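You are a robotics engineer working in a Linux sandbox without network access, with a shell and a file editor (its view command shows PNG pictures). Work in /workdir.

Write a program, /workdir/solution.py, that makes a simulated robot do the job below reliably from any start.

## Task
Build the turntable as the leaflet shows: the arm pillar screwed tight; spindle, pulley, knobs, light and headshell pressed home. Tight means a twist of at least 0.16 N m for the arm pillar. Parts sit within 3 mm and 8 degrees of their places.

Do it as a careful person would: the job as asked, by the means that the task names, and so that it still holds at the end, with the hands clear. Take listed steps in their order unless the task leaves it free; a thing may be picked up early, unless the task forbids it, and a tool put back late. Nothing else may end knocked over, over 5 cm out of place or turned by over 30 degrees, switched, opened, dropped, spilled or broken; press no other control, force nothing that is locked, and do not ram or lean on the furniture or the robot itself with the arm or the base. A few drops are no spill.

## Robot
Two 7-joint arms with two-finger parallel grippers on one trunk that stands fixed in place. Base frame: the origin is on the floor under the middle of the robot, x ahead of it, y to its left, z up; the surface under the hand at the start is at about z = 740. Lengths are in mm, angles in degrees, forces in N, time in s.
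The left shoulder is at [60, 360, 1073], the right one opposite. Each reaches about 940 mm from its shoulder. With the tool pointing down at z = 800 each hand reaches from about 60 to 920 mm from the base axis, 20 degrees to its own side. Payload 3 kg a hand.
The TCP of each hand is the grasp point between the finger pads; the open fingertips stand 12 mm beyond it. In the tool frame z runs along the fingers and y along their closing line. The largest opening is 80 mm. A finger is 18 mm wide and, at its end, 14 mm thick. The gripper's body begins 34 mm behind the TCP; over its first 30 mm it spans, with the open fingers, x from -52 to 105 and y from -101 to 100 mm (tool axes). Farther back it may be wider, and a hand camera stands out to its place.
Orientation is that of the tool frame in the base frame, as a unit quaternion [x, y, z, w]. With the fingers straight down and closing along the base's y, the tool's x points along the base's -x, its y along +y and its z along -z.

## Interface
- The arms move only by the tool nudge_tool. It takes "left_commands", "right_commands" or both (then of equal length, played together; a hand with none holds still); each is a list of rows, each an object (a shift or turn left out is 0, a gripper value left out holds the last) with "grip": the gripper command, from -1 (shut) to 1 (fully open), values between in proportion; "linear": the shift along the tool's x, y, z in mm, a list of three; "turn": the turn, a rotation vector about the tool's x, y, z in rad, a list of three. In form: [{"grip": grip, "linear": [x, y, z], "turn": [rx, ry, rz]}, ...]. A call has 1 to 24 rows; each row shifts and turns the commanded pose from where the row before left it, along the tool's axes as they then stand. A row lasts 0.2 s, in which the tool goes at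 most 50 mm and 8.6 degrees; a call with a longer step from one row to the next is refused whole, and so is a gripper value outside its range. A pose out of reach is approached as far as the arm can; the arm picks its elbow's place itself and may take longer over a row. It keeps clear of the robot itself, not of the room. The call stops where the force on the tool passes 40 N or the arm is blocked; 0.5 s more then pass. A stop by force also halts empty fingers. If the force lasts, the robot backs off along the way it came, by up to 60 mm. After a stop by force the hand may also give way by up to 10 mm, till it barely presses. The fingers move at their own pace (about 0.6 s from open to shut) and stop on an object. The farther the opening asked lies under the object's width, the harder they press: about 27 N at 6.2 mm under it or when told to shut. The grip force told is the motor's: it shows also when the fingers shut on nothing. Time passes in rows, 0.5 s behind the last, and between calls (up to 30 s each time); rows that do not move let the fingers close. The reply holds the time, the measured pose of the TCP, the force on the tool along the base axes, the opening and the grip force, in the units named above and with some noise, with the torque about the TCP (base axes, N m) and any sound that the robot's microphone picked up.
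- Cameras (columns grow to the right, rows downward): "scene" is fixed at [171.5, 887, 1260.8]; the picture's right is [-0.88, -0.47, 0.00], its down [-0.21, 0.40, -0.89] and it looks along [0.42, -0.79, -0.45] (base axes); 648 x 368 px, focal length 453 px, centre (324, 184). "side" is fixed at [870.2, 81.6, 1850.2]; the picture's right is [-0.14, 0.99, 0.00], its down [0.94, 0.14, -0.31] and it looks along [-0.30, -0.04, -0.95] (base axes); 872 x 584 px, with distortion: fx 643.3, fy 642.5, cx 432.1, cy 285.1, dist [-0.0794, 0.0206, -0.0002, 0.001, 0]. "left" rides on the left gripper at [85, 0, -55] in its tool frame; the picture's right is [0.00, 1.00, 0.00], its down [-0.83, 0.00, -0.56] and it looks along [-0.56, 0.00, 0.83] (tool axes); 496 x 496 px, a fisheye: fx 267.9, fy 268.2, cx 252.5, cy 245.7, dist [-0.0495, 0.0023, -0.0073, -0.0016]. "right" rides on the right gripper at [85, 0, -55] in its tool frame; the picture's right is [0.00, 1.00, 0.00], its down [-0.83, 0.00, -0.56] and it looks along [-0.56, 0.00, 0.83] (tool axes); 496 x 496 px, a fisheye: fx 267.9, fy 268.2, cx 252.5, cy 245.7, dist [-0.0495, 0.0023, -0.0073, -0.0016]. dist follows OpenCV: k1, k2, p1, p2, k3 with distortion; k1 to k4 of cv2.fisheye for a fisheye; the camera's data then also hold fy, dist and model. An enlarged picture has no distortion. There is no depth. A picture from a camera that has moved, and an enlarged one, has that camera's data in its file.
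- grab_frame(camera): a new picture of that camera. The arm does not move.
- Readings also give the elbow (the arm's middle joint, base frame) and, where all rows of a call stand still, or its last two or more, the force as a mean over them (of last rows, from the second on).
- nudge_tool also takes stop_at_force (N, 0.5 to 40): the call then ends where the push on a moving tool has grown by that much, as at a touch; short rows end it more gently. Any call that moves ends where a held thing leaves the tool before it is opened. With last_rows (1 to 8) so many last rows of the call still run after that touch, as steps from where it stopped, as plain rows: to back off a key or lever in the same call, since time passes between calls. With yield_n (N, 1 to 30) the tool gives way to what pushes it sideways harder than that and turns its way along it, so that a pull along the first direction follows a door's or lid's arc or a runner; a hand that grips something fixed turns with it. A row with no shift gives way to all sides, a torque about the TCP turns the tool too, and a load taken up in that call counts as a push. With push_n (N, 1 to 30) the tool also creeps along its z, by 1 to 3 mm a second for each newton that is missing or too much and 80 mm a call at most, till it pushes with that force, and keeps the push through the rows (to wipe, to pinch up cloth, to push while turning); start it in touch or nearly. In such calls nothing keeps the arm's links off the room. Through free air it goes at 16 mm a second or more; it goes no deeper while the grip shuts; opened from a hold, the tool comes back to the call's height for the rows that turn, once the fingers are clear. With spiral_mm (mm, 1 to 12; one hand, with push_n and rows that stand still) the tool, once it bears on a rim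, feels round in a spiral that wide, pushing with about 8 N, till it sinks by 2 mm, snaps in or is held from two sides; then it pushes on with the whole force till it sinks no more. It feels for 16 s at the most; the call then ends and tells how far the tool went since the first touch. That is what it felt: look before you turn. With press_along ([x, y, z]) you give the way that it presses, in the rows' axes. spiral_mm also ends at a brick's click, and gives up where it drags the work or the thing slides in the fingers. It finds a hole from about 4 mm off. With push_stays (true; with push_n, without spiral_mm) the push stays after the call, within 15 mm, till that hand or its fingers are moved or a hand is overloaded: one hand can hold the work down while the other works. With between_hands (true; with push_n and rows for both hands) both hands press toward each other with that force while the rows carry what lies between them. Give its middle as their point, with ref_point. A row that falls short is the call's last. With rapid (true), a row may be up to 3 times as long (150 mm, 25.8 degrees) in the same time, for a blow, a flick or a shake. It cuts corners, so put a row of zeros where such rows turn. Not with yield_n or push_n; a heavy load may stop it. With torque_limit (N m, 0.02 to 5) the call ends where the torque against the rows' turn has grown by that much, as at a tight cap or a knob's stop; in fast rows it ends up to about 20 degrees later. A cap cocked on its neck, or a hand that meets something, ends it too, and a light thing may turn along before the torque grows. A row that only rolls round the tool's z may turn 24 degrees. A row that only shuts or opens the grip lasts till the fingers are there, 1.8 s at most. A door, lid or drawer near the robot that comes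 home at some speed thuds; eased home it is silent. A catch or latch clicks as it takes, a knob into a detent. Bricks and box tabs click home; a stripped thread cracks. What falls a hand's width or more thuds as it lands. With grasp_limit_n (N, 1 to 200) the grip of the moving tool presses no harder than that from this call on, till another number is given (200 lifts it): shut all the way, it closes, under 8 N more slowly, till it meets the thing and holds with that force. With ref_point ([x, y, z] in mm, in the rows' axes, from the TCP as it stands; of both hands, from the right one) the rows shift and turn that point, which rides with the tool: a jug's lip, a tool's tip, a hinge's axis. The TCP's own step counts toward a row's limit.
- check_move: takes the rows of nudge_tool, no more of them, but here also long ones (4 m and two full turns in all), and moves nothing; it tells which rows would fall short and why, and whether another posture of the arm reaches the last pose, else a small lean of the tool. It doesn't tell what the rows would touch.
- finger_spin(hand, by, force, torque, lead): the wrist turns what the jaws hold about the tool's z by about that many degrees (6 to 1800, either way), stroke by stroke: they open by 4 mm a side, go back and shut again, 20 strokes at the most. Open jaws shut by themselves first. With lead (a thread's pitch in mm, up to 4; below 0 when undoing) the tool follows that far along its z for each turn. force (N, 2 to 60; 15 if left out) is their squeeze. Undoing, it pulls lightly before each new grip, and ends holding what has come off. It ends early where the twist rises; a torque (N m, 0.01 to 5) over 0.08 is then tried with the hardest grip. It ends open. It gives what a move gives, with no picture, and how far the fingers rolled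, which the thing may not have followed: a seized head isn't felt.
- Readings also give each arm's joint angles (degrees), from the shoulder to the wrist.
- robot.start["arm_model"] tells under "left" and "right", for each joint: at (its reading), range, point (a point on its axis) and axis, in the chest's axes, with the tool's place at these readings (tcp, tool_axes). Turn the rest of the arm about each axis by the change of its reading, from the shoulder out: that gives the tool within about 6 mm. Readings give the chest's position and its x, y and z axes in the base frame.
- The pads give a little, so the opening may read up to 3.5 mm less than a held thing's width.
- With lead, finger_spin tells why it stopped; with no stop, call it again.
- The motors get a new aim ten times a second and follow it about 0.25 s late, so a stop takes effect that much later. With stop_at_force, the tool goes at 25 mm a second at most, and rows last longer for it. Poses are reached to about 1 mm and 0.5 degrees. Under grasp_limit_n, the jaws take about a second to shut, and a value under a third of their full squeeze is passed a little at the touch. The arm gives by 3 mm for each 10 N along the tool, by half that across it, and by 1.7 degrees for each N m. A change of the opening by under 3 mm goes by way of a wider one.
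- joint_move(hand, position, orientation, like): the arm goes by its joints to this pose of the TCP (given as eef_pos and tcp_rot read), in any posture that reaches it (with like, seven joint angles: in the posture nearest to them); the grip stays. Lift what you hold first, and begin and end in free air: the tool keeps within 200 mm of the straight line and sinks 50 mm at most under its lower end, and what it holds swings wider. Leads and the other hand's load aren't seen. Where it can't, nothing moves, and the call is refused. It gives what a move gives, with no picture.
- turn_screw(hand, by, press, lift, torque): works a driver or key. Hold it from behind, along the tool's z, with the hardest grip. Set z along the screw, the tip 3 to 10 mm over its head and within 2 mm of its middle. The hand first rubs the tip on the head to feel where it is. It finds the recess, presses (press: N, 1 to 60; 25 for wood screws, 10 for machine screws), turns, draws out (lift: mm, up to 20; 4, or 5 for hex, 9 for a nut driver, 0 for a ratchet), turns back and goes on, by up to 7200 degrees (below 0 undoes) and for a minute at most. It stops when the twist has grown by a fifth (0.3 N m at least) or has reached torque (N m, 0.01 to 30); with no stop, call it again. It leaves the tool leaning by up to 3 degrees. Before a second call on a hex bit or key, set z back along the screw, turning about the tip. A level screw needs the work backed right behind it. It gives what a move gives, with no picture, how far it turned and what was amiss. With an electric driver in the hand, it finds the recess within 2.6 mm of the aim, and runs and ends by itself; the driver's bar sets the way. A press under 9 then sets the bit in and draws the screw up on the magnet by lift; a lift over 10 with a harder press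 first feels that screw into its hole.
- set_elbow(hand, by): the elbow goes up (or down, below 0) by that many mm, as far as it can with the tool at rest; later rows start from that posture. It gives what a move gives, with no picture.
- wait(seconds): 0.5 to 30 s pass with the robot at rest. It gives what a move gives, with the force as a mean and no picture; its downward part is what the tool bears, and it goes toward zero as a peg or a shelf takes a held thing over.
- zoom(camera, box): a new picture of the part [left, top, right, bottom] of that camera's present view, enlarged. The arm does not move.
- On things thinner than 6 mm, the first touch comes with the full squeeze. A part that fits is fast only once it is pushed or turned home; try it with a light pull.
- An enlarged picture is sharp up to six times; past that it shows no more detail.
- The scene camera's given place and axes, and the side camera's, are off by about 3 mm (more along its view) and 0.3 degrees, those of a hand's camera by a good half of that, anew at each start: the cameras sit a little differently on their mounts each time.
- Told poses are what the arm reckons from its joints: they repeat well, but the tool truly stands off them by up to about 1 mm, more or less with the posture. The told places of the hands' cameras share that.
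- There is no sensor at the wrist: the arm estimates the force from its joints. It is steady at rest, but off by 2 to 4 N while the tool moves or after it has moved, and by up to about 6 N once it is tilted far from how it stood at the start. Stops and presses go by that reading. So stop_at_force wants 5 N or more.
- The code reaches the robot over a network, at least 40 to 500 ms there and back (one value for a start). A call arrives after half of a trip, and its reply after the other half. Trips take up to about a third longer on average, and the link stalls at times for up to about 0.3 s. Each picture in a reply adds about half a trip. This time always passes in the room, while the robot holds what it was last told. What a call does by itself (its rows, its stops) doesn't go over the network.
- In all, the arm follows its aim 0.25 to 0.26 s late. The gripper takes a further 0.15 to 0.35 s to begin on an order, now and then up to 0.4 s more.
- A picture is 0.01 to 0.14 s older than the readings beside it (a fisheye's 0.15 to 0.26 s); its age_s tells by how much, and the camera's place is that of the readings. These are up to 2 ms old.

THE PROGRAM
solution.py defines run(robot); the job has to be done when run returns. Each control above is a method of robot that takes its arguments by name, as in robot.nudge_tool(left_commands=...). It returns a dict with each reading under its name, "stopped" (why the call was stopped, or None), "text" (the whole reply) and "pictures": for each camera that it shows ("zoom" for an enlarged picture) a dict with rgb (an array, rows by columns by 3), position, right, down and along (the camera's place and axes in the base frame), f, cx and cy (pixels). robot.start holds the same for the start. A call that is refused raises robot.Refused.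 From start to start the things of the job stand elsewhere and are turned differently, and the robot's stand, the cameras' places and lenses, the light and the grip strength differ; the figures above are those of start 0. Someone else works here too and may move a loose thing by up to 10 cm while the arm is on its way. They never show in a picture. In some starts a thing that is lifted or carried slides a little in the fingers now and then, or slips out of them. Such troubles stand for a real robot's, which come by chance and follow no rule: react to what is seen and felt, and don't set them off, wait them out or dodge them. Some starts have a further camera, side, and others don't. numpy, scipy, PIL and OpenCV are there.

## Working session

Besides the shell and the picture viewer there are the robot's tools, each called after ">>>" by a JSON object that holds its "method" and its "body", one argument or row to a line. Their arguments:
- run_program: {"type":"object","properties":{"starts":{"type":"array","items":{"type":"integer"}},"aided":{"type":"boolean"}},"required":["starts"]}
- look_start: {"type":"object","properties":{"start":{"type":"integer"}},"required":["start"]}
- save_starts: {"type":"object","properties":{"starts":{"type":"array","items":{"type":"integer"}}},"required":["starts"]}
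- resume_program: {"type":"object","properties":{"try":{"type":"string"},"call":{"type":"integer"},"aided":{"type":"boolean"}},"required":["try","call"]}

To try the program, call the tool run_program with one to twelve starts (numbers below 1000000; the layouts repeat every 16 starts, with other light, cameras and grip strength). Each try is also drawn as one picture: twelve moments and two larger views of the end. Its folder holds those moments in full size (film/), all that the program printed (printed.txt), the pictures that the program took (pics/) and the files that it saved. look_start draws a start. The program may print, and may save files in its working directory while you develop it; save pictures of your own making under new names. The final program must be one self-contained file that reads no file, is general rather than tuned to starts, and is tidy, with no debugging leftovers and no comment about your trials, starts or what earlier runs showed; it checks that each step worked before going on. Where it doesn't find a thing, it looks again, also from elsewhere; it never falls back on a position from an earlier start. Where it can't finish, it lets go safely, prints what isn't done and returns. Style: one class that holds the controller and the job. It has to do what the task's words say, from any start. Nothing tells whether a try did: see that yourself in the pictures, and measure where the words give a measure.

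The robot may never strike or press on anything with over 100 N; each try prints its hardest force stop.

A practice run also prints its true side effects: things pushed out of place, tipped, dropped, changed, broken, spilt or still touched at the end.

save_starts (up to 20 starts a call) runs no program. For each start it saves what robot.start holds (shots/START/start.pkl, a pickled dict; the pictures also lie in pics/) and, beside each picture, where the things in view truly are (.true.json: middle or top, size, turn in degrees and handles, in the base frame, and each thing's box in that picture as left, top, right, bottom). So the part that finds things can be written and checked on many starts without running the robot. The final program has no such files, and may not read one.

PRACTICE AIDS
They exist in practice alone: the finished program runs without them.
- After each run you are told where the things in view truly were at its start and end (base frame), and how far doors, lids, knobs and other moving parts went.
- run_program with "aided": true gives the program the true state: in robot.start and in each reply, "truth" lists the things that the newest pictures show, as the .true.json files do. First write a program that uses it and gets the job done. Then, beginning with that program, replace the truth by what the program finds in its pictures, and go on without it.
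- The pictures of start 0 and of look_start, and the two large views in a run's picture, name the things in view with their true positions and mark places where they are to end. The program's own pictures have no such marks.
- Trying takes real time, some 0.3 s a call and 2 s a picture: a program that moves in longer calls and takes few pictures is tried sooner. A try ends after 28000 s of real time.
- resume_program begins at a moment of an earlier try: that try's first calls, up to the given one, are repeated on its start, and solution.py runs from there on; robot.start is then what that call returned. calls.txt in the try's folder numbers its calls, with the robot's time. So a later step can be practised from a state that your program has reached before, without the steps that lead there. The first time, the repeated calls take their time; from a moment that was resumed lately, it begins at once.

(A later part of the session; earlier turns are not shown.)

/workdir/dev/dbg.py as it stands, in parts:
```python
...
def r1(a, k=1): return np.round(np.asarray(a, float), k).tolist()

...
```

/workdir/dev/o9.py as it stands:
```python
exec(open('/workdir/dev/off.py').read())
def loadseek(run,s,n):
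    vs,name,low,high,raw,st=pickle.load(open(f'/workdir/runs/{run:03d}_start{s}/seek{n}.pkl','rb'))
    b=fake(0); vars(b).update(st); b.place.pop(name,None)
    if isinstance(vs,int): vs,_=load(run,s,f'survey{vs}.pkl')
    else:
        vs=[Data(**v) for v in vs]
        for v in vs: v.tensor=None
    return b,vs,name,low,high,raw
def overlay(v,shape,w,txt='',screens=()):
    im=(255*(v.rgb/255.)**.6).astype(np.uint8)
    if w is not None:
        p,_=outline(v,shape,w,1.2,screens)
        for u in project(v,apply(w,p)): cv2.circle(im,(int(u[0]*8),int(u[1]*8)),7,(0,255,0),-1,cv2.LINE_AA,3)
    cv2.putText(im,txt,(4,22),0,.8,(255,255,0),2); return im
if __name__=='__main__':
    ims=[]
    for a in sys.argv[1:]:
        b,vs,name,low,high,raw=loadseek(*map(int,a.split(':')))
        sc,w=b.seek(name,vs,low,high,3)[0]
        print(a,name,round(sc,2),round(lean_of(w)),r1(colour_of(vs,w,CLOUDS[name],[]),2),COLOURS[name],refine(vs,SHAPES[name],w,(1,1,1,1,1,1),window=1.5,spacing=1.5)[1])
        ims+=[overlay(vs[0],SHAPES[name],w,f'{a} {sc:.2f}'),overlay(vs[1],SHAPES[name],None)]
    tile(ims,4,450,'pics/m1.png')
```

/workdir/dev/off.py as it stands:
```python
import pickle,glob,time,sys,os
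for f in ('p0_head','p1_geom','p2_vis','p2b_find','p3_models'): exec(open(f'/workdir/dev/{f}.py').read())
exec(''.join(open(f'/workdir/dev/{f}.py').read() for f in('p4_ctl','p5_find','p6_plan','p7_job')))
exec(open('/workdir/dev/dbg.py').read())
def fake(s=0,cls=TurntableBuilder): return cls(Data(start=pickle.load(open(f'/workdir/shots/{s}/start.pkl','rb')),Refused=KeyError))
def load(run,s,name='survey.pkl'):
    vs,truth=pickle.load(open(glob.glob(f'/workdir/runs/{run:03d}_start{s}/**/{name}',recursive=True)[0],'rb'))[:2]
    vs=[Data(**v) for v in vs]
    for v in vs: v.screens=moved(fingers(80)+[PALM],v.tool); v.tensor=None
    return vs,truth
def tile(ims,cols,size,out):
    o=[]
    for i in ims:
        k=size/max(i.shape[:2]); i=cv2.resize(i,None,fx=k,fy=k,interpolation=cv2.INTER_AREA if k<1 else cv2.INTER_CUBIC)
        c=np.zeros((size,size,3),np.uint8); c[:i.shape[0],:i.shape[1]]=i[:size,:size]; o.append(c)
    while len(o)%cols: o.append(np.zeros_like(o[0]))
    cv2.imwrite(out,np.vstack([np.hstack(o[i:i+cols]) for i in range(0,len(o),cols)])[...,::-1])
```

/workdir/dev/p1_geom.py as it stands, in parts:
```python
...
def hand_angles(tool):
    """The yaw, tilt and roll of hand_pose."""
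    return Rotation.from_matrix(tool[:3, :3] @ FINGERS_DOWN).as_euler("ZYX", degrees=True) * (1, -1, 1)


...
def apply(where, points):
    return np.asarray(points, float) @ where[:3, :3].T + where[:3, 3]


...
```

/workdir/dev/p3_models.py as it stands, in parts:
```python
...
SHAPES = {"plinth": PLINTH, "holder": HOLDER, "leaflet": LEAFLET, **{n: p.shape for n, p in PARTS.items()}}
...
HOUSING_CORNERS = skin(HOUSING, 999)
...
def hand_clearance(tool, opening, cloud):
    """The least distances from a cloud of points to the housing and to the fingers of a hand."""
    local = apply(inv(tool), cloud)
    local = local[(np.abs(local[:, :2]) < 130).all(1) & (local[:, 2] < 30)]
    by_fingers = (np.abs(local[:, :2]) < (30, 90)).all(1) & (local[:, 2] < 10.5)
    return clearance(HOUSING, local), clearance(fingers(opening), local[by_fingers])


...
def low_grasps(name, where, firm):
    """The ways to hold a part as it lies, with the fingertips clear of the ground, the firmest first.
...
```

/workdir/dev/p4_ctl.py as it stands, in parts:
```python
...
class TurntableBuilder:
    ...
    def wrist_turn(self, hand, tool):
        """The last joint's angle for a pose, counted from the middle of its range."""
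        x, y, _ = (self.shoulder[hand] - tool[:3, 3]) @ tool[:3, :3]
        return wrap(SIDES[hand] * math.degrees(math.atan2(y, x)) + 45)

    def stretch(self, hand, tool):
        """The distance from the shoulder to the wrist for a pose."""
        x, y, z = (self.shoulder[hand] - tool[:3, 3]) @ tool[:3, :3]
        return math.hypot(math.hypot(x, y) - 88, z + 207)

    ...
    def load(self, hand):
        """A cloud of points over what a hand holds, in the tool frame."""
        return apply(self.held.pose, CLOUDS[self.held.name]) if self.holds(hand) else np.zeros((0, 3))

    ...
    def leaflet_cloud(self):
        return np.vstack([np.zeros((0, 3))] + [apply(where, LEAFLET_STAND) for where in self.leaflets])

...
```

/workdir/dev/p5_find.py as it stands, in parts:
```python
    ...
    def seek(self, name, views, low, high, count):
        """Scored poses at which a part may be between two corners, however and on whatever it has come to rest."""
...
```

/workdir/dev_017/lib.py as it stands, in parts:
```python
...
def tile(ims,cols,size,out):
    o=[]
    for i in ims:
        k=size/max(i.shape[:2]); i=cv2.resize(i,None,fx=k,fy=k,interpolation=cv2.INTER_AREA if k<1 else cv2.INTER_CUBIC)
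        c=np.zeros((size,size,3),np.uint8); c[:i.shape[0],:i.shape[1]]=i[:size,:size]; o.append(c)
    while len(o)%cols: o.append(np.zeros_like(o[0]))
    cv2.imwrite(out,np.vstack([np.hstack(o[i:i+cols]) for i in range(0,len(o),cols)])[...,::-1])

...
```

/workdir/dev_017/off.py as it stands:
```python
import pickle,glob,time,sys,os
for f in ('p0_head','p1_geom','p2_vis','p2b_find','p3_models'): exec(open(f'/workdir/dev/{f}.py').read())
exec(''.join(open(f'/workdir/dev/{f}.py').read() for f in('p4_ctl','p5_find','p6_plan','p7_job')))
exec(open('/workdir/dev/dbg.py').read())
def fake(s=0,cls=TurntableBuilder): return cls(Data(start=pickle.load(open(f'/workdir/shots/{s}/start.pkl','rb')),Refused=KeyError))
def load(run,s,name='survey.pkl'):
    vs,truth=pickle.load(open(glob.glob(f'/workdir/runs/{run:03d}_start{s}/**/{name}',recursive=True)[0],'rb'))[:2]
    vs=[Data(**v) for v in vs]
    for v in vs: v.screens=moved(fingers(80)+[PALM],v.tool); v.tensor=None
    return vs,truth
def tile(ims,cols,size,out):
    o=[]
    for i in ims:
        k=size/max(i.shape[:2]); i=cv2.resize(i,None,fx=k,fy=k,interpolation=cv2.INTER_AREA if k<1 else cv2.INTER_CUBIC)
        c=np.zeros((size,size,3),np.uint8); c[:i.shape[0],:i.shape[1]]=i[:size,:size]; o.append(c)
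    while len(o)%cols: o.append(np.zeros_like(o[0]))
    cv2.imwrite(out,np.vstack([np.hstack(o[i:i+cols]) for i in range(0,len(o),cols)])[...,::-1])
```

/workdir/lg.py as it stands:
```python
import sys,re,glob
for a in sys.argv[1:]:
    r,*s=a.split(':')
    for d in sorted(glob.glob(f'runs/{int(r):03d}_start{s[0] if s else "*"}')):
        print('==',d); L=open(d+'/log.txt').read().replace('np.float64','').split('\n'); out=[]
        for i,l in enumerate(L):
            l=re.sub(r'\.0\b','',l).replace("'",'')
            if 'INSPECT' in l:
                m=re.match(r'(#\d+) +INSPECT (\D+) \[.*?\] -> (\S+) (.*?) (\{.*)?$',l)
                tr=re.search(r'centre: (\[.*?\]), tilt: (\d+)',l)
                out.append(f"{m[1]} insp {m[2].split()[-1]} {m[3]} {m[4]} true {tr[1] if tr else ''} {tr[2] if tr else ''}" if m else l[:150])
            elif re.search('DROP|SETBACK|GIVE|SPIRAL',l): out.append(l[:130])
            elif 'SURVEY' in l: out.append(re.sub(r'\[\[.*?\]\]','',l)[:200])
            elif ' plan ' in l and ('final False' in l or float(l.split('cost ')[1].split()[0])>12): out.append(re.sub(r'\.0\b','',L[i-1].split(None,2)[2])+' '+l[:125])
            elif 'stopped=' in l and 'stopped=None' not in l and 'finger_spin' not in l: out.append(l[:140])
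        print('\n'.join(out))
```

>>> {"method": "run_program", "body": {
  "starts": [2,5,9,12],
  "aided": true
}}

```text
start 2: the program ran to its end; ended at 1071 s after 631 calls; force stops 0; side effects: none; picture: runs/019_start2/film.png
truly, at the start (base frame, mm): turntable plinth middle [552.0, 80.0, 769.0], turned 174.0 degrees; idler wheel middle [750.0, 322.0, 747.0], turned -86.0 degrees; platter middle [624.0, 304.0, 760.0], turned 175.0 degrees; record weight middle [849.0, -265.0, 751.0], turned -128.0 degrees; arm rest middle [677.0, -145.0, 781.0], turned -101.0 degrees; tonearm middle [674.0, -206.0, 773.0], turned -101.0 degrees; counterweight middle [602.0, -280.0, 751.0], turned -94.0 degrees; spindle middle [748.0, -127.0, 780.0], turned 179.0 degrees; motor pulley middle [807.0, 355.0, 748.0], turned 46.0 degrees; arm pillar middle [430.0, -319.0, 766.0], turned 38.0 degrees; headshell middle [636.0, -332.0, 750.0], turned -88.0 degrees; stylus light middle [431.0, -219.0, 765.0], turned 65.0 degrees; volume knob middle [612.0, 462.0, 749.0], turned 26.0 degrees; pitch knob middle [672.0, 478.0, 749.0], turned 82.0 degrees; turntable parts holder middle [671.0, -175.0, 757.0], turned -101.0 degrees; yellow filter middle [535.0, 555.0, 748.0], turned -90.0 degrees
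truly, at the end (base frame, mm): turntable plinth middle [552.0, 79.0, 769.0], turned 174.0 degrees; idler wheel middle [615.0, 14.0, 792.0], turned -175.0 degrees; platter middle [591.0, 68.0, 807.0], turned 157.0 degrees; record weight middle [591.0, 67.0, 838.0], turned -82.0 degrees; arm rest middle [453.0, 106.0, 805.0], turned -5.0 degrees; tonearm middle [449.0, 62.0, 831.0], turned 177.0 degrees; counterweight middle [445.0, 2.0, 832.0], turned -4.0 degrees; spindle middle [591.0, 67.0, 804.0], turned -166.0 degrees; motor pulley middle [632.0, 38.0, 792.0], turned -20.0 degrees; arm pillar middle [447.0, 31.0, 810.0], turned 82.0 degrees; headshell middle [454.0, 150.0, 828.0], turned 177.0 degrees; stylus light middle [541.0, 170.0, 799.0], turned 104.0 degrees; volume knob middle [679.0, 146.0, 793.0], turned 25.0 degrees; pitch knob middle [498.0, 166.0, 793.0], turned 81.0 degrees; yellow filter middle [535.0, 555.0, 748.0], turned -90.0 degrees; red filter middle [565.0, 620.0, 748.0], turned -90.0 degrees
The turntable is built.

start 5: the program ran to its end; ended at 1138 s after 728 calls; force stops 0; side effects: none; picture: runs/019_start5/film.png
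truly, at the start (base frame, mm): turntable plinth middle [624.0, 91.0, 769.0], turned 16.0 degrees; idler wheel middle [904.0, 460.0, 747.0], turned 38.0 degrees; platter middle [602.0, 433.0, 760.0], turned -116.0 degrees; record weight middle [325.0, -90.0, 751.0], turned -121.0 degrees; arm rest middle [620.0, -90.0, 781.0], turned -90.0 degrees; tonearm middle [629.0, -150.0, 773.0], turned -90.0 degrees; counterweight middle [617.0, -217.0, 751.0], turned -115.0 degrees; spindle middle [346.0, -222.0, 776.0], turned 94.0 degrees; motor pulley middle [680.0, 259.0, 748.0], turned 50.0 degrees; arm pillar middle [805.0, -262.0, 766.0], turned 107.0 degrees; headshell middle [466.0, -151.0, 750.0], turned -108.0 degrees; stylus light middle [797.0, -188.0, 765.0], turned 31.0 degrees; volume knob middle [831.0, 376.0, 749.0], turned -35.0 degrees; pitch knob middle [771.0, 452.0, 749.0], turned -42.0 degrees; turntable parts holder middle [620.0, -120.0, 757.0], turned -90.0 degrees; yellow filter middle [535.0, 605.0, 748.0], turned -90.0 degrees
truly, at the end (base frame, mm): turntable plinth middle [623.0, 92.0, 769.0], turned 16.0 degrees; idler wheel middle [542.0, 129.0, 792.0], turned -43.0 degrees; platter middle [583.0, 89.0, 807.0], turned -148.0 degrees; record weight middle [583.0, 89.0, 838.0], turned -89.0 degrees; arm rest middle [725.0, 102.0, 805.0], turned -165.0 degrees; tonearm middle [713.0, 145.0, 831.0], turned 16.0 degrees; counterweight middle [696.0, 201.0, 832.0], turned -164.0 degrees; spindle middle [583.0, 89.0, 804.0], turned 134.0 degrees; motor pulley middle [534.0, 101.0, 792.0], turned 57.0 degrees; arm pillar middle [704.0, 174.0, 810.0], turned 173.0 degrees; headshell middle [738.0, 59.0, 828.0], turned 16.0 degrees; stylus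 light middle [667.0, 11.0, 800.0], turned 53.0 degrees; volume knob middle [529.0, -17.0, 793.0], turned -27.0 degrees; pitch knob middle [705.0, 30.0, 793.0], turned -171.0 degrees; yellow filter middle [535.0, 605.0, 748.0], turned -90.0 degrees; red filter middle [565.0, 670.0, 748.0], turned -90.0 degrees
Setback: the counterweight is not in the hand.
The turntable is built.

start 9: the program ran to its end; ended at 1185 s after 596 calls; force stops 0; side effects: deck puck is still touched; picture: runs/019_start9/film.png
truly, at the start (base frame, mm): turntable plinth middle [655.0, 87.0, 769.0], turned -82.0 degrees; idler wheel middle [739.0, 432.0, 747.0], turned -176.0 degrees; platter middle [545.0, 392.0, 760.0], turned -117.0 degrees; record weight middle [932.0, -210.0, 751.0], turned -51.0 degrees; arm rest middle [536.0, -117.0, 781.0], turned -87.0 degrees; tonearm middle [549.0, -176.0, 773.0], turned -87.0 degrees; counterweight middle [705.0, -235.0, 751.0], turned -68.0 degrees; spindle middle [436.0, 80.0, 776.0], turned 74.0 degrees; motor pulley middle [694.0, 272.0, 748.0], turned -24.0 degrees; arm pillar middle [747.0, -308.0, 766.0], turned -72.0 degrees; headshell middle [575.0, -244.0, 750.0], turned -108.0 degrees; stylus light middle [512.0, -278.0, 765.0], turned 2.0 degrees; volume knob middle [683.0, 384.0, 749.0], turned 161.0 degrees; pitch knob middle [751.0, 334.0, 749.0], turned 66.0 degrees; turntable parts holder middle [537.0, -147.0, 757.0], turned -87.0 degrees; leaflet middle [904.0, 68.0, 873.0], turned -92.0 degrees
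truly, at the end (base frame, mm): turntable plinth middle [561.0, 81.0, 769.0], turned -82.0 degrees; idler wheel middle [610.0, 157.0, 792.0], turned 159.0 degrees; platter middle [564.0, 121.0, 808.0], turned -150.0 degrees; record weight middle [932.0, -211.0, 775.0], turned -51.0 degrees; arm rest middle [558.0, -21.0, 805.0], turned -82.0 degrees; tonearm middle [549.0, -176.0, 773.0], turned -87.0 degrees; counterweight middle [705.0, -235.0, 751.0], turned -68.0 degrees; spindle middle [564.0, 121.0, 805.0], turned 127.0 degrees; motor pulley middle [583.0, 168.0, 792.0], turned 21.0 degrees; arm pillar middle [633.0, -10.0, 810.0], turned -51.0 degrees; headshell middle [575.0, -244.0, 750.0], turned -108.0 degrees; stylus light middle [476.0, 49.0, 799.0], turned 31.0 degrees; volume knob middle [466.0, 189.0, 793.0], turned 136.0 degrees; pitch knob middle [490.0, 8.0, 793.0], turned 16.0 degrees; leaflet middle [904.0, 68.0, 873.0], turned -92.0 degrees; yellow filter middle [535.0, 555.0, 748.0], turned -90.0 degrees
Setback: the plinth is not where it was.
Setback: the right hand did not get where it should: it fell short.
Setback: the right hand did not get where it should: it fell short.
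Setback: the right hand did not get where it should: it fell short.
Setback: the right hand did not get where it should: it fell short.
Setback: the right hand did not get where it should: it fell short.
Setback: the right hand did not get where it should: it fell short.
Setback: the right hand did not get where it should: it fell short.
Setback: the right hand did not get where it should: it fell short.
Setback: the right hand did not get where it should: it fell short.
Setback: the right hand did not get where it should: it fell short.
Not fitted: record weight, tonearm, headshell, counterweight.

start 12: the program ran to its end; ended at 1567 s after 645 calls; force stops 0; side effects: none; picture: runs/019_start12/film.png
truly, at the start (base frame, mm): turntable plinth middle [615.0, 72.0, 769.0], turned -7.0 degrees; idler wheel middle [816.0, 376.0, 747.0], turned 94.0 degrees; platter middle [520.0, 350.0, 760.0], turned -121.0 degrees; record weight middle [911.0, -316.0, 751.0], turned 108.0 degrees; arm rest middle [594.0, -131.0, 781.0], turned -109.0 degrees; tonearm middle [583.0, -190.0, 773.0], turned -109.0 degrees; counterweight middle [674.0, -317.0, 751.0], turned -91.0 degrees; spindle middle [896.0, -252.0, 776.0], turned -46.0 degrees; motor pulley middle [660.0, 267.0, 748.0], turned -83.0 degrees; arm pillar middle [560.0, -368.0, 766.0], turned -78.0 degrees; headshell middle [459.0, -277.0, 750.0], turned -78.0 degrees; stylus light middle [809.0, -334.0, 765.0], turned -80.0 degrees; volume knob middle [710.0, 345.0, 749.0], turned 89.0 degrees; pitch knob middle [669.0, 319.0, 749.0], turned 30.0 degrees; turntable parts holder middle [584.0, -159.0, 757.0], turned -109.0 degrees; leaflet middle [888.0, 41.0, 873.0], turned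 -88.0 degrees
truly, at the end (base frame, mm): turntable plinth middle [614.0, 73.0, 769.0], turned -7.0 degrees; idler wheel middle [553.0, 139.0, 792.0], turned 23.0 degrees; platter middle [520.0, 350.0, 760.0], turned -121.0 degrees; record weight middle [911.0, -316.0, 751.0], turned 108.0 degrees; arm rest middle [594.0, -131.0, 781.0], turned -109.0 degrees; tonearm middle [583.0, -190.0, 773.0], turned -109.0 degrees; counterweight middle [674.0, -317.0, 751.0], turned -91.0 degrees; spindle middle [951.0, -217.0, 751.0], turned -59.0 degrees; motor pulley middle [536.0, 116.0, 792.0], turned -106.0 degrees; arm pillar middle [560.0, -368.0, 766.0], turned -78.0 degrees; headshell middle [459.0, -277.0, 750.0], turned -78.0 degrees; stylus light middle [809.0, -334.0, 765.0], turned -80.0 degrees; volume knob middle [710.0, 345.0, 749.0], turned 89.0 degrees; pitch knob middle [669.0, 319.0, 749.0], turned 30.0 degrees; yellow filter middle [535.0, 555.0, 748.0], turned -90.0 degrees; red filter middle [565.0, 620.0, 748.0], turned -90.0 degrees
Setback: the spindle has slipped from the right hand.
Setback: there is no way to take the spindle to its seat.
Setback: there is no way to take the spindle to its seat.
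Setback: the spindle is not to be seen.
Setback: there is no way to take the spindle to its seat.
Setback: there is no way to take the spindle to its seat.
Setback: there is no way to take the spindle to its seat.
Setback: the spindle is not where it was.
Setback: there is no way to take the spindle to its seat.
Not fitted: spindle, stylus light, pitch knob, volume knob, arm pillar, arm rest, platter, record weight, tonearm, headshell, counterweight.
```

```bash
cd /workdir; python3 lg.py 19
```

```text
== runs/019_start12
#49 SURVEY 118s  doubtful [arm rest, tonearm] missing [] off []
#124   nudge_tool stopped=stopped in row 2 (left hand): it sank and bears again, or is held from two sides; the commanded pose is now the me
#124   SPIRAL [[-0.9, 0.1, -0.2]]
lean 0 -> 0 width 8 open 32 #131   plan right cost 16.5 final True [42, 20, 0] [59, 20, 0] [0, 0, 53.4] [895, -250, 740] [576, 85, 768]
#150   nudge_tool stopped=stopped in row 11 (right hand): the held thing left the tool; the commanded pose is now the measured one heard=Non
#151 SETBACK the spindle has slipped from the right hand
#193 SURVEY 57s  doubtful [arm rest, counterweight, headshell, spindle, tonearm] missing [spindle] off []
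#198 insp spindle 0.48 ([950.8, -215.9, 750.9], 90) true [951, -217, 751] 90
#198 SETBACK there is no way to take the spindle to its seat
#239 SURVEY 55s  doubtful [arm rest, spindle, tonearm] missing [spindle] off []
#245 insp spindle 0.48 ([950.4, -216.2, 750.8], 90) true [951, -217, 751] 90
#245 SETBACK there is no way to take the spindle to its seat
#286 SURVEY 52s  doubtful [arm rest, spindle, tonearm] missing [spindle] off []
#294 insp spindle 0.15 ([796.9, -112.2, 750.9], 90) true [951, -217, 751] 90
#304 insp spindle 0.14 ([793.6, -66.6, 751], 90) true [951, -217, 751] 90
#309 insp spindle 0.18 ([657.8, -220, 760.3], 70) true [951, -217, 751] 90
#315 insp spindle 0.14 ([810.6, 142.5, 763.4], 96) true [951, -217, 751] 90
#323 insp spindle 0.16 ([802.8, 146, 764.6], 90) true [951, -217, 751] 90
#328 insp spindle 0.09 ([661.2, -116.4, 751], 90) true [951, -217, 751] 90
#328 SETBACK the spindle is not to be seen
#369 SURVEY 45s  doubtful [arm rest, headshell, spindle, tonearm] missing [spindle] off []
#374 insp spindle 0.37 ([951, -216.3, 750.9], 90) true [951, -217, 751] 90
#374 SETBACK there is no way to take the spindle to its seat
#415 SURVEY 60s  doubtful [arm rest, spindle, tonearm] missing [spindle] off []
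#425 insp spindle 0.19 ([820.1, -44.4, 768.5], 105) true [951, -217, 751] 90
#432 insp spindle 0.15 ([793.8, -65.5, 751], 90) true [951, -217, 751] 90
#439 insp spindle 0.14 ([780.2, 81.8, 750.6], 90) true [951, -217, 751] 90
#444 insp spindle 0.27 ([780.3, 98.7, 752.4], 106) true [951, -217, 751] 90
#444 SETBACK there is no way to take the spindle to its seat
#485 SURVEY 51s  doubtful [arm rest, headshell, spindle, tonearm] missing [spindle] off []
#491 insp spindle 0.32 ([794, 174.4, 757.3], 87) true [951, -217, 751] 90
#491 SETBACK there is no way to take the spindle to its seat
#531 SURVEY 46s  doubtful [arm rest, counterweight, headshell, spindle, tonearm] missing [spindle] off []
#537 insp spindle 0.23 ([782.5, 130.4, 751], 90) true [951, -217, 751] 90
#543 insp spindle 0.08 ([785.1, 110.3, 750.9], 90) true [951, -217, 751] 90
#548 insp spindle 0.09 ([746, 162.2, 751.1], 90) true [951, -217, 751] 90
#553 insp spindle 0.08 ([569, 299.2, 774.3], 90) true [951, -217, 751] 90
#561 insp spindle 0.13 ([795.2, -97.9, 751], 90) true [951, -217, 751] 90
#570 insp spindle 0.30 ([793.7, -61.6, 752.2], 107) true [951, -217, 751] 90
lean 107 -> 107 width 32 open 46 #570   plan right cost 24.7 final False [-8, 11, 0] [-22, 11, 0] [-7.8, -3.9, 11.7] [785, -28, 763] [760, -206, 765]
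#579 SETBACK the spindle is not where it was
#621 SURVEY 49s  doubtful [arm rest, spindle, tonearm] missing [spindle] off []
#627 insp spindle 0.14 ([780.4, 82.3, 751.1], 90) true [951, -217, 751] 90
#637 insp spindle 0.20 ([777.4, 104.2, 756], 70) true [951, -217, 751] 90
#644 insp spindle 0.49 ([950.4, -215.9, 750.9], 90) true [951, -217, 751] 90
#644 SETBACK there is no way to take the spindle to its seat
== runs/019_start2
#49 SURVEY 116s  doubtful [] missing [] off []
#128   nudge_tool stopped=stopped in row 2 (left hand): it sank and bears again, or is held from two sides; the commanded pose is now the me
#128   SPIRAL [[-0.5, 0.8, -12.2]]
#177   nudge_tool stopped=stopped in row 2 (right hand): it sank and bears again, or is held from two sides; the commanded pose is now the m
#177   SPIRAL [[2.9, 5.2, -10.1]]
#392   nudge_tool stopped=stopped in row 2 (right hand): it sank and bears again, or is held from two sides; the commanded pose is now the m
#392   SPIRAL [[-1.2, 2.2, -11.1]]
#535   nudge_tool stopped=stopped in row 2 (right hand): it sank and bears again, or is held from two sides; the commanded pose is now the m
#535   SPIRAL [[-0.7, 0.5, -15.5]]
== runs/019_start5
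#49 SURVEY 121s  doubtful [] missing [] off []
lean 0 -> 0 width 39 open 63 #90   plan left cost 14.9 final True [2, 20, 0] [-79, 20, -0] [0, 0, 15.9] [904, 457, 740] [541, 128, 784]
#124   nudge_tool stopped=stopped in row 2 (left hand): it sank and bears again, or is held from two sides; the commanded pose is now the me
#124   SPIRAL [[-0.9, 3.1, -14]]
lean 0 -> 0 width 30 open 54 #309   plan right cost 0.8 final False [26, 0, 0] [42, -0, 0] [0, 0, 20] [805, -261, 739] [380, -240, 740]
#353 insp pillar 0.76 ([377.2, -242.5, 766.5], 0) true [379, -242, 766] 0
#634 SETBACK the counterweight is not in the hand
#676 SURVEY 23s  doubtful [] missing [] off []
#681 insp counterweight 0.62 ([617.2, -216.3, 751.2], 0) true [619, -217, 751] 90
== runs/019_start9
#49 SURVEY 120s  doubtful [headshell, tonearm] missing [] off []
#68 SETBACK the plinth is not where it was
#109 SURVEY 57s  doubtful [arm rest, headshell, motor pulley, tonearm] missing [motor pulley] off []
#170   nudge_tool stopped=stopped in row 2 (left hand): it sank and bears again, or is held from two sides; the commanded pose is now the me
#170   SPIRAL [[-1.5, 1.4, -12.7]]
#401 insp rest 0.25 ([536.1, -117.3, 781], 0) true [536, -117, 781] 0
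#406 insp rest 0.07 ([548.3, 319.7, 771.2], 93) true [536, -117, 781] 0
#411 insp rest 0.12 ([501.8, 463.5, 776.5], 103) true [536, -117, 781] 0
#416 insp rest 0.05 ([515.1, 323.3, 773.4], 90) true [536, -117, 781] 0
lean 0 -> 0 width 31 open 55 #510   plan right cost 68.5 final True [-134, -55, -0] [128, -55, 0] [0, 4.1, 25.4] [932, -210, 741] [564, 121, 827]
#530 SETBACK the right hand did not get where it should: it fell short
#532 SETBACK the right hand did not get where it should: it fell short
#534 SETBACK the right hand did not get where it should: it fell short
#560 insp weight 0.67 ([934.8, -209.5, 750.8], 0) true [934, -211, 751] 0
lean 0 -> 0 width 31 open 77 #560   plan right cost 79.7 final True [-126, -55, -0] [152, -55, 0] [18, 4.1, 25.4] [935, -209, 740] [564, 121, 827]
#579 SETBACK the right hand did not get where it should: it fell short
#581 SETBACK the right hand did not get where it should: it fell short
#583 SETBACK the right hand did not get where it should: it fell short
#587 SETBACK the right hand did not get where it should: it fell short
#590 SETBACK the right hand did not get where it should: it fell short
#593 SETBACK the right hand did not get where it should: it fell short
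```

```bash
cd /workdir && tail -32 runs/019_start9/moves.txt | sed 's/\.0\b//g' | cut -c1-140; sed -n '/^#510 INSTALL/,$p' runs/019_start9/log.txt | sed 's/\.0\b//g' | cut -c1-150 | head -20; python3 -c "
import pickle;s=pickle.load(open('shots/0/start.pkl','rb'));m=s['arm_model']['right'];print({k:m[k] for k in m})"
```

```text
right [929, -212, 766] [-134, -55, -0] 152 715 [4, 88, 11, 33, 58, 30, 91] 1.4 0.2
right [931, -213, 767] [-134, -55, -0] 152 717 [4, 90, 10, 29, 56, 32, 92] 0.8 0.5
right [929, -213, 767] [-135, -55, -1] 152 716 [4, 88, 11, 32, 58, 31, 91] 0.6 0.5
right [930, -213, 767] [-134, -55, -0] 151 716 [4, 89, 11, 31, 58, 31, 91] 0.5 0.4
right [651, -53, 906] [-22, -55, -0] 98 719 [12, 77, 18, 26, 20, 120, 48] 233.6 149.5
right [648, -54, 906] [-21, -55, -0] 97 719 [11, 76, 19, 26, 18, 120, 47] 233.5 148.2
right [646, -53, 906] [-20, -55, -0] 96 719 [11, 76, 22, 27, 16, 120, 47] 231.6 147.4
right [931, -211, 798] [-134, -55, 0] 155 709 [4, 80, 9, 41, 62, 30, 88] 1.3 0.2
right [930, -213, 784] [-134, -55, 0] 153 712 [4, 83, 9, 38, 61, 30, 88] 1.1 0.2
right [931, -212, 812] [-134, -55, 0] 156 705 [5, 77, 6, 44, 66, 30, 87] 1.4 0
right [862, -235, 868] [20, 15, 0] 33 675 [-0, 56, 13, 67, -10, 43, -7] 1.1 0.3
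right [863, -236, 870] [20, 15, 0] 33 676 [-0, 56, 13, 67, -10, 43, -7] 1.4 0.3
right [917, -202, 821] [-126, -55, 0] 149 701 [1, 74, 13, 49, 58, 35, 83] 0.9 0.3
right [917, -204, 786] [-127, -55, -1] 147 709 [1, 80, 13, 42, 58, 36, 84] 0.9 0.3
right [917, -203, 786] [-127, -55, -1] 147 709 [1, 80, 13, 42, 58, 36, 84] 0.4 0.4
right [917, -203, 788] [-127, -54, -2] 148 709 [1, 80, 12, 42, 57, 37, 85] 1.2 0.5
right [917, -204, 786] [-127, -55, -1] 147 709 [1, 80, 13, 42, 58, 36, 84] 0.9 0.1
right [917, -202, 768] [-127, -55, -1] 146 713 [2, 85, 12, 37, 57, 37, 85] 0.8 0.3
right [918, -204, 768] [-127, -54, -1] 147 714 [2, 85, 12, 35, 56, 38, 86] 1.2 0.4
right [917, -203, 767] [-127, -55, -1] 146 714 [2, 85, 12, 36, 57, 37, 85] 0.6 0.2
right [917, -204, 768] [-127, -55, -1] 146 714 [2, 85, 12, 37, 57, 37, 85] 0.6 0.2
right [653, -67, 905] [-22, -55, -1] 97 719 [9, 77, 25, 26, 13, 120, 49] 252.2 173.5
right [649, -66, 907] [-21, -55, -1] 96 719 [9, 77, 26, 27, 12, 120, 48] 250 171.9
right [647, -66, 908] [-20, -54, -1] 95 719 [9, 77, 27, 27, 10, 121, 47] 248.8 170.7
right [931, -214, 798] [-127, -55, -1] 148 719 [-2, 89, 26, 28, 34, 39, 96] 1.1 0.2
right [929, -214, 791] [-127, -55, -1] 148 719 [-4, 92, 35, 26, 23, 39, 98] 6.5 0.1
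right [931, -214, 799] [-127, -55, -1] 148 719 [-4, 92, 36, 24, 21, 40, 99] 0.9 0.1
right [930, -215, 793] [-127, -55, -1] 148 719 [-7, 94, 47, 27, 8, 38, 101] 7.9 0.2
right [932, -214, 799] [-127, -55, -1] 148 719 [-7, 93, 48, 28, 7, 38, 102] 0.3 0.2
right [930, -214, 793] [-127, -55, -1] 148 719 [-6, 95, 49, 25, 5, 39, 102] 7.7 0.3
right [931, -214, 799] [-128, -54, -2] 149 719 [-7, 94, 48, 26, 6, 39, 103] 1 0.4
right [930, -215, 792] [-128, -55, -2] 148 719 [-8, 95, 51, 28, 3, 38, 102] 7.3 0.2
#510 INSTALL record weight held=False sim 1013 real 1628
#510   5s lean 0 -> 0 width 31 open 55
#510   plan right cost 68.5 final True [-134, -55, -0] [128, -55, 0] [0, 4.1, 25.4] [932, -210, 741] [564, 121, 827]
#515   f103 record weight: 0.63 at [932.6, -210, 741.4] d [0.3, 0.2, 0.1] rot [0, 0, 0] err [0.6, -0, 1.4] tilt 0
#515   f104 record weight: 0.61 at [932.6, -210.1, 742.3] d [0.2, 0, 1] rot [-0.2, 0.7, 0] err [0.6, -0.1, 2.3] tilt 0
#517   f105 record weight: 0.61 at [932.8, -209.7, 741.6] d [0.2, -0.2, 0.2] rot [-0, 0, 0] err [0.8, 0.3, 1.6] tilt 0
#517   f106 record weight: 0.59 at [932.8, -209.8, 742.2] d [0.2, -0.3, 0.8] rot [-0.1, 0.4, 0] err [0.8, 0.2, 2.2] tilt 0
#525   f107 record weight: 0.55 at [932.6, -210, 741.5] d [-0.2, -0.3, -0.1] rot [0, 0, -0] err [0.6, -0, 1.5] tilt 0
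#525   f108 record weight: 0.57 at [932.6, -210, 741.3] d [-0.2, -0.3, -0.3] rot [-0.1, 0.2, 0] err [0.6, -0, 1.3] tilt 0
#527   f109 held record weight: 0.48 at [933.3, -210, 740.8] d [-0.8, 0, -0] rot [-0, 0.3, -0] err [0.3, 0, 0.8] tilt 0
#527 INSTALL record weight held=True sim 1046 real 1664
#530 SETBACK the right hand did not get where it should: it fell short
#530 INSTALL record weight held=True sim 1058 real 1684
#532 SETBACK the right hand did not get where it should: it fell short
#532 INSTALL record weight held=True sim 1061 real 1689
#534 SETBACK the right hand did not get where it should: it fell short
#534 INSTALL record weight held=True sim 1064 real 1693
#537   f110 held record weight: 0.58 at [934, -209.1, 772.2] d [0.1, 0, -0.1] rot [-0, -0, -0] err [-0, -0.1, 1.2] tilt 0
#552   advance 16.6:0 14.9:-0 12.9:-0 11.5:-0 10.1:-0 8.7:-1 7.3:-0 5.8:-0 4.6:0 2.5:1 1.3:2 -0:1 -0.3:5 -0:1 grip 31.2 42
#554 INSTALL record weight held=False sim 1100 real 1744
{'at': [12.8, -12.68, 7.3, 140.25, 2.05, 52.37, 18.64], 'range': [[-164.0, 164.0], [-99.0, 99.0], [-164.0, 164.0], [6.0, 174.0], [-164.0, 164.0], [-33.0, 179.0], [-209.0, 119.0]], 'point': [[60.0, -360.0, 0.0], [60.0, -360.0, 0.0], [-7.7, -375.4, 308.3], [67.9, -347.5, 326.3], [402.6, -231.1, 157.0], [402.6, -231.1, 157.0], [485.9, -202.9, 49.9]], 'axis': [[0.0, 0.0, 1.0], [-0.2216, 0.9751, 0.0], [-0.2141, -0.0487, 0.9756], [-0.3407, 0.9397, -0.0279], [0.75, 0.2538, -0.6109], [-0.3202, 0.9473, 0.0005], [-0.0005, 0.0003, -1.0]], 'slides': [False, False, False, False, False, False, False], 'tcp': [485.9, -202.9, -50.1], 'tool_axes': [[-1.0, -0.0006, 0.0005], [-0.0006, 1.0, 0.0003], [-0.0005, 0.0003, -1.0]]}
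```

View /workdir/runs/019_start9/film.png

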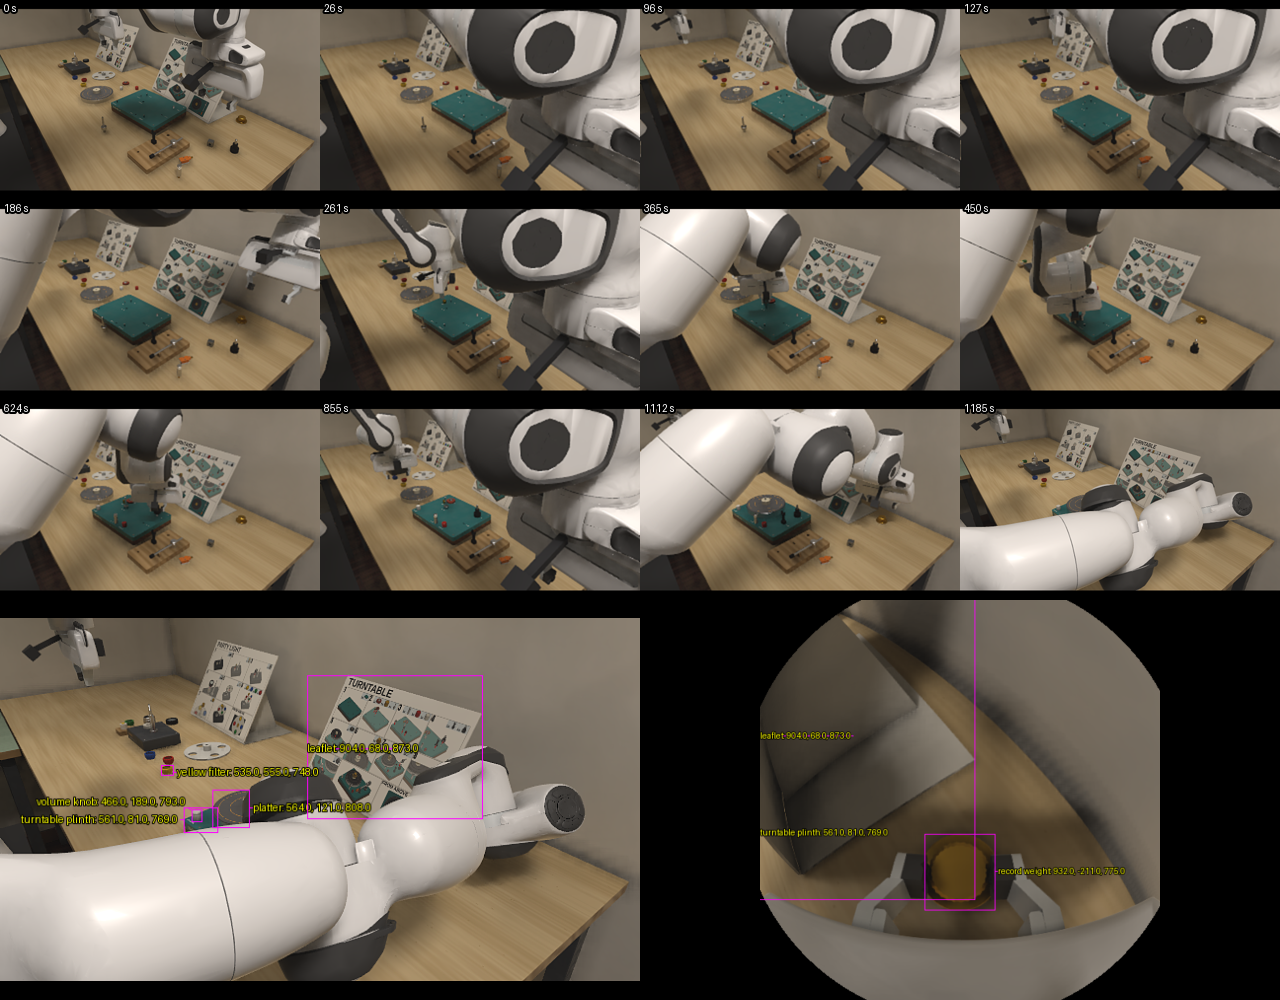

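```bash
cd /workdir && cat > /tmp/t3.py <<'EOF'
__name__='x'; exec(open('/workdir/dev/o9.py').read())
b,vs,name,low,high,raw=loadseek(19,12,198)
sc,w=b.seek(name,vs,low,high,3)[0]; b.place[name]=w; print(r1(w[:3,3]),r1(w[:3,2],2),[r1(l[:3,3]) for l in b.leaflets])
ims=[overlay(v,SHAPES[name],w) for v in vs]
cloud=np.vstack([b.cloud(name),b.leaflet_cloud()]); o=[]
for g in low_grasps(name,w,True)+low_grasps(name,w,False):
    t=w@g.take
    if abs(b.wrist_turn('right',t))<158: o.append((b.stretch('right',t),r1(hand_angles(t),0),r1(t[:3,3],0),round(b.wrist_turn('right',t)),r1(hand_clearance(t,g.opening,cloud)),g.firm,round(apply(t,HOUSING_CORNERS)[:,2].min())))
for x in sorted(o,key=itemgetter(0))[:12]: print(x)
b2,vs2,*_=loadseek(19,12,491); sc,w2=b2.seek(name,vs2,*_[1:3],3)[0]
ims+=[overlay(v,SHAPES[name],w2,f'{sc:.2f}') for v in vs2]
tile(ims,4,450,'pics/m1.png')
EOF
python3 /tmp/t3.py; grep -A14 "^#131 INSTALL" runs/019_start12/log.txt | sed 's/\.0\b//g' | cut -c1-150;  grep -B12 -A1 "not in the hand" runs/019_start5/log.txt | sed 's/\.0\b//g' | cut -c1-160
```

```text
[919.9, -234.5, 750.9] [0.86, 0.52, -0.0] [[814.5, 819.7, 738.3], [792.6, 42.5, 739.1]]
(700.2177391733554, [-171.0, -44.0, 0.0], [920.0, -229.0, 761.0], -135, [0.0, 21.0], False, 756)
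(701.0368105842186, [166.0, -55.0, 0.0], [921.0, -225.0, 760.0], -76, [0.0, 6.0], False, 742)
(701.6762602039697, [-171.0, -44.0, 0.0], [920.0, -228.0, 756.0], -135, [0.0, 19.2], False, 751)
(702.7108755024257, [-171.0, -55.0, 0.0], [920.0, -229.0, 760.0], -135, [0.0, 21.1], False, 742)
(703.0616236924265, [-171.0, -44.0, 0.0], [923.0, -228.0, 761.0], -135, [0.0, 19.3], False, 756)
(703.0968167576034, [166.0, -55.0, 0.0], [921.0, -223.0, 756.0], -75, [0.0, 4.0], False, 737)
(704.177044717146, [166.0, -55.0, 0.0], [924.0, -224.0, 760.0], -76, [0.0, 4.1], False, 742)
(704.4302249720413, [-171.0, -55.0, 0.0], [920.0, -228.0, 756.0], -134, [0.0, 19.0], False, 737)
(704.4909499391332, [-171.0, -44.0, 0.0], [926.0, -226.0, 765.0], -134, [0.0, 19.5], False, 760)
(704.5148982534461, [-171.0, -44.0, 0.0], [923.0, -227.0, 756.0], -135, [0.0, 17.3], False, 751)
(705.4895512632922, [-171.0, -55.0, 0.0], [923.0, -228.0, 760.0], -134, [0.0, 19.6], False, 742)
(705.9094796960237, [-171.0, -44.0, 0.0], [926.0, -226.0, 761.0], -134, [0.0, 17.6], False, 756)
#131 INSTALL spindle held=False sim 201 real 377
#131   1s lean 0 -> 0 width 8 open 32
#131   plan right cost 16.5 final True [42, 20, 0] [59, 20, 0] [0, 0, 53.4] [895, -250, 740] [576, 85, 768]
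#137   f25 spindle: 0.61 at [895.7, -250.7, 739.9] d [-0.3, -0.4, 0] rot [-0, -0.1, -0] err [-0.3, 1.3, -0.1] tilt 0
#137   f26 spindle: 0.60 at [895.3, -251.1, 740.7] d [-0.7, -0.7, 0.9] rot [0.2, -0.3, -0] err [-0.7, 0.9, 0.7] tilt 0
#139   f27 spindle: 0.45 at [895.4, -250.7, 739.9] d [-0.2, 0, 0] rot [0, -0, 0] err [-0.6, 1.3, -0.1] tilt 0
#139   f28 spindle: 0.45 at [895.1, -251, 740.7] d [-0.6, -0.2, 0.8] rot [0.2, -0.1, -0] err [-0.9, 1, 0.7] tilt 0
#147   f29 spindle: 0.65 at [895.9, -250.6, 740] d [-0.6, -0.4, 0.1] rot [0, -0, -0] err [-0.1, 1.4, -0] tilt 0
#147   f30 spindle: 0.67 at [895.3, -251.1, 740.5] d [-1.1, -0.9, 0.6] rot [-0.8, 0.8, 0] err [-0.7, 0.9, 0.5] tilt 0
#149   f31 held spindle: 0.58 at [895.5, -250, 740.1] d [-1.4, -0, -0] rot [0.1, -0.3, -0] err [-0.5, 2, 0.1] tilt 0
#149 INSTALL spindle held=True sim 228 real 399
#150   nudge_tool stopped=stopped in row 11 (right hand): the held thing left the tool; the commanded pose is now the measured one heard=None  [49.3, 
#151 SETBACK the spindle has slipped from the right hand
#193 SURVEY 57s [[815, 820], [793, 42]] doubtful ['arm rest', 'counterweight', 'headshell', 'spindle', 'tonearm'] missing ['spindle'] off []
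#193 INSTALL spindle held=False sim 284 real 513
#614   nudge_tool stopped=None heard=snap  [16.8, 40]
#616   advance 13.8:0 12.5:-1 10.9:-0 9.4:-0 8.3:-0 6.8:2 6.3:3 5.2:5 3.2:4 1.5:4 1.4:5 1.3:3 grip 16.8 38.5
#619   f142 seated headshell: 0.51 at [735.6, 55.6, 817.5] d [0.2, 0.6, 0.4] rot [0, -0, -0.4] err [-0.4, -3.4, 0.5] tilt 90
#619 INSTALL counterweight held=False sim 965 real 1376
#619   0s lean 0 -> 0 width 22 open 46
#619   plan left cost 8.3 final True [-113, 10, -0] [-74, 10, -0] [0, 0, 15.4] [616, -218, 739] [696, 200, 821]
#622   f143 counterweight: 0.41 at [617, -219, 739.4] d [-0, 0.4, -0] rot [0.1, -0, 0.4] err [0, -2, -0.6] tilt 90
#622   f144 counterweight: 0.49 at [618.2, -216.7, 741.3] d [1.2, 2.6, 1.9] rot [1.7, -0.9, 0.3] err [1.2, 0.3, 1.3] tilt 90
#624   f145 counterweight: 0.40 at [616.9, -218.6, 739.4] d [0.4, -0.1, 0.1] rot [0.1, -0, 0] err [-0.1, -1.6, -0.6] tilt 90
#624   f146 counterweight: 0.38 at [617.3, -217.5, 740.3] d [0.8, 1, 0.9] rot [1.6, 0.2, -0.2] err [0.3, -0.5, 0.3] tilt 90
#632   f147 counterweight: 0.30 at [616.1, -219.7, 739.4] d [0.1, -0.1, 0] rot [-0, -0, 0.6] err [-0.9, -2.7, -0.6] tilt 90
#632   f148 counterweight: 0.40 at [617.1, -218.2, 740.7] d [1.1, 1.4, 1.3] rot [-0.8, 0.9, 1.4] err [0.1, -1.2, 0.7] tilt 90
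#634 SETBACK the counterweight is not in the hand
#676 SURVEY 23s [[814, 870], [818, 129]] doubtful [] missing [] off []
```

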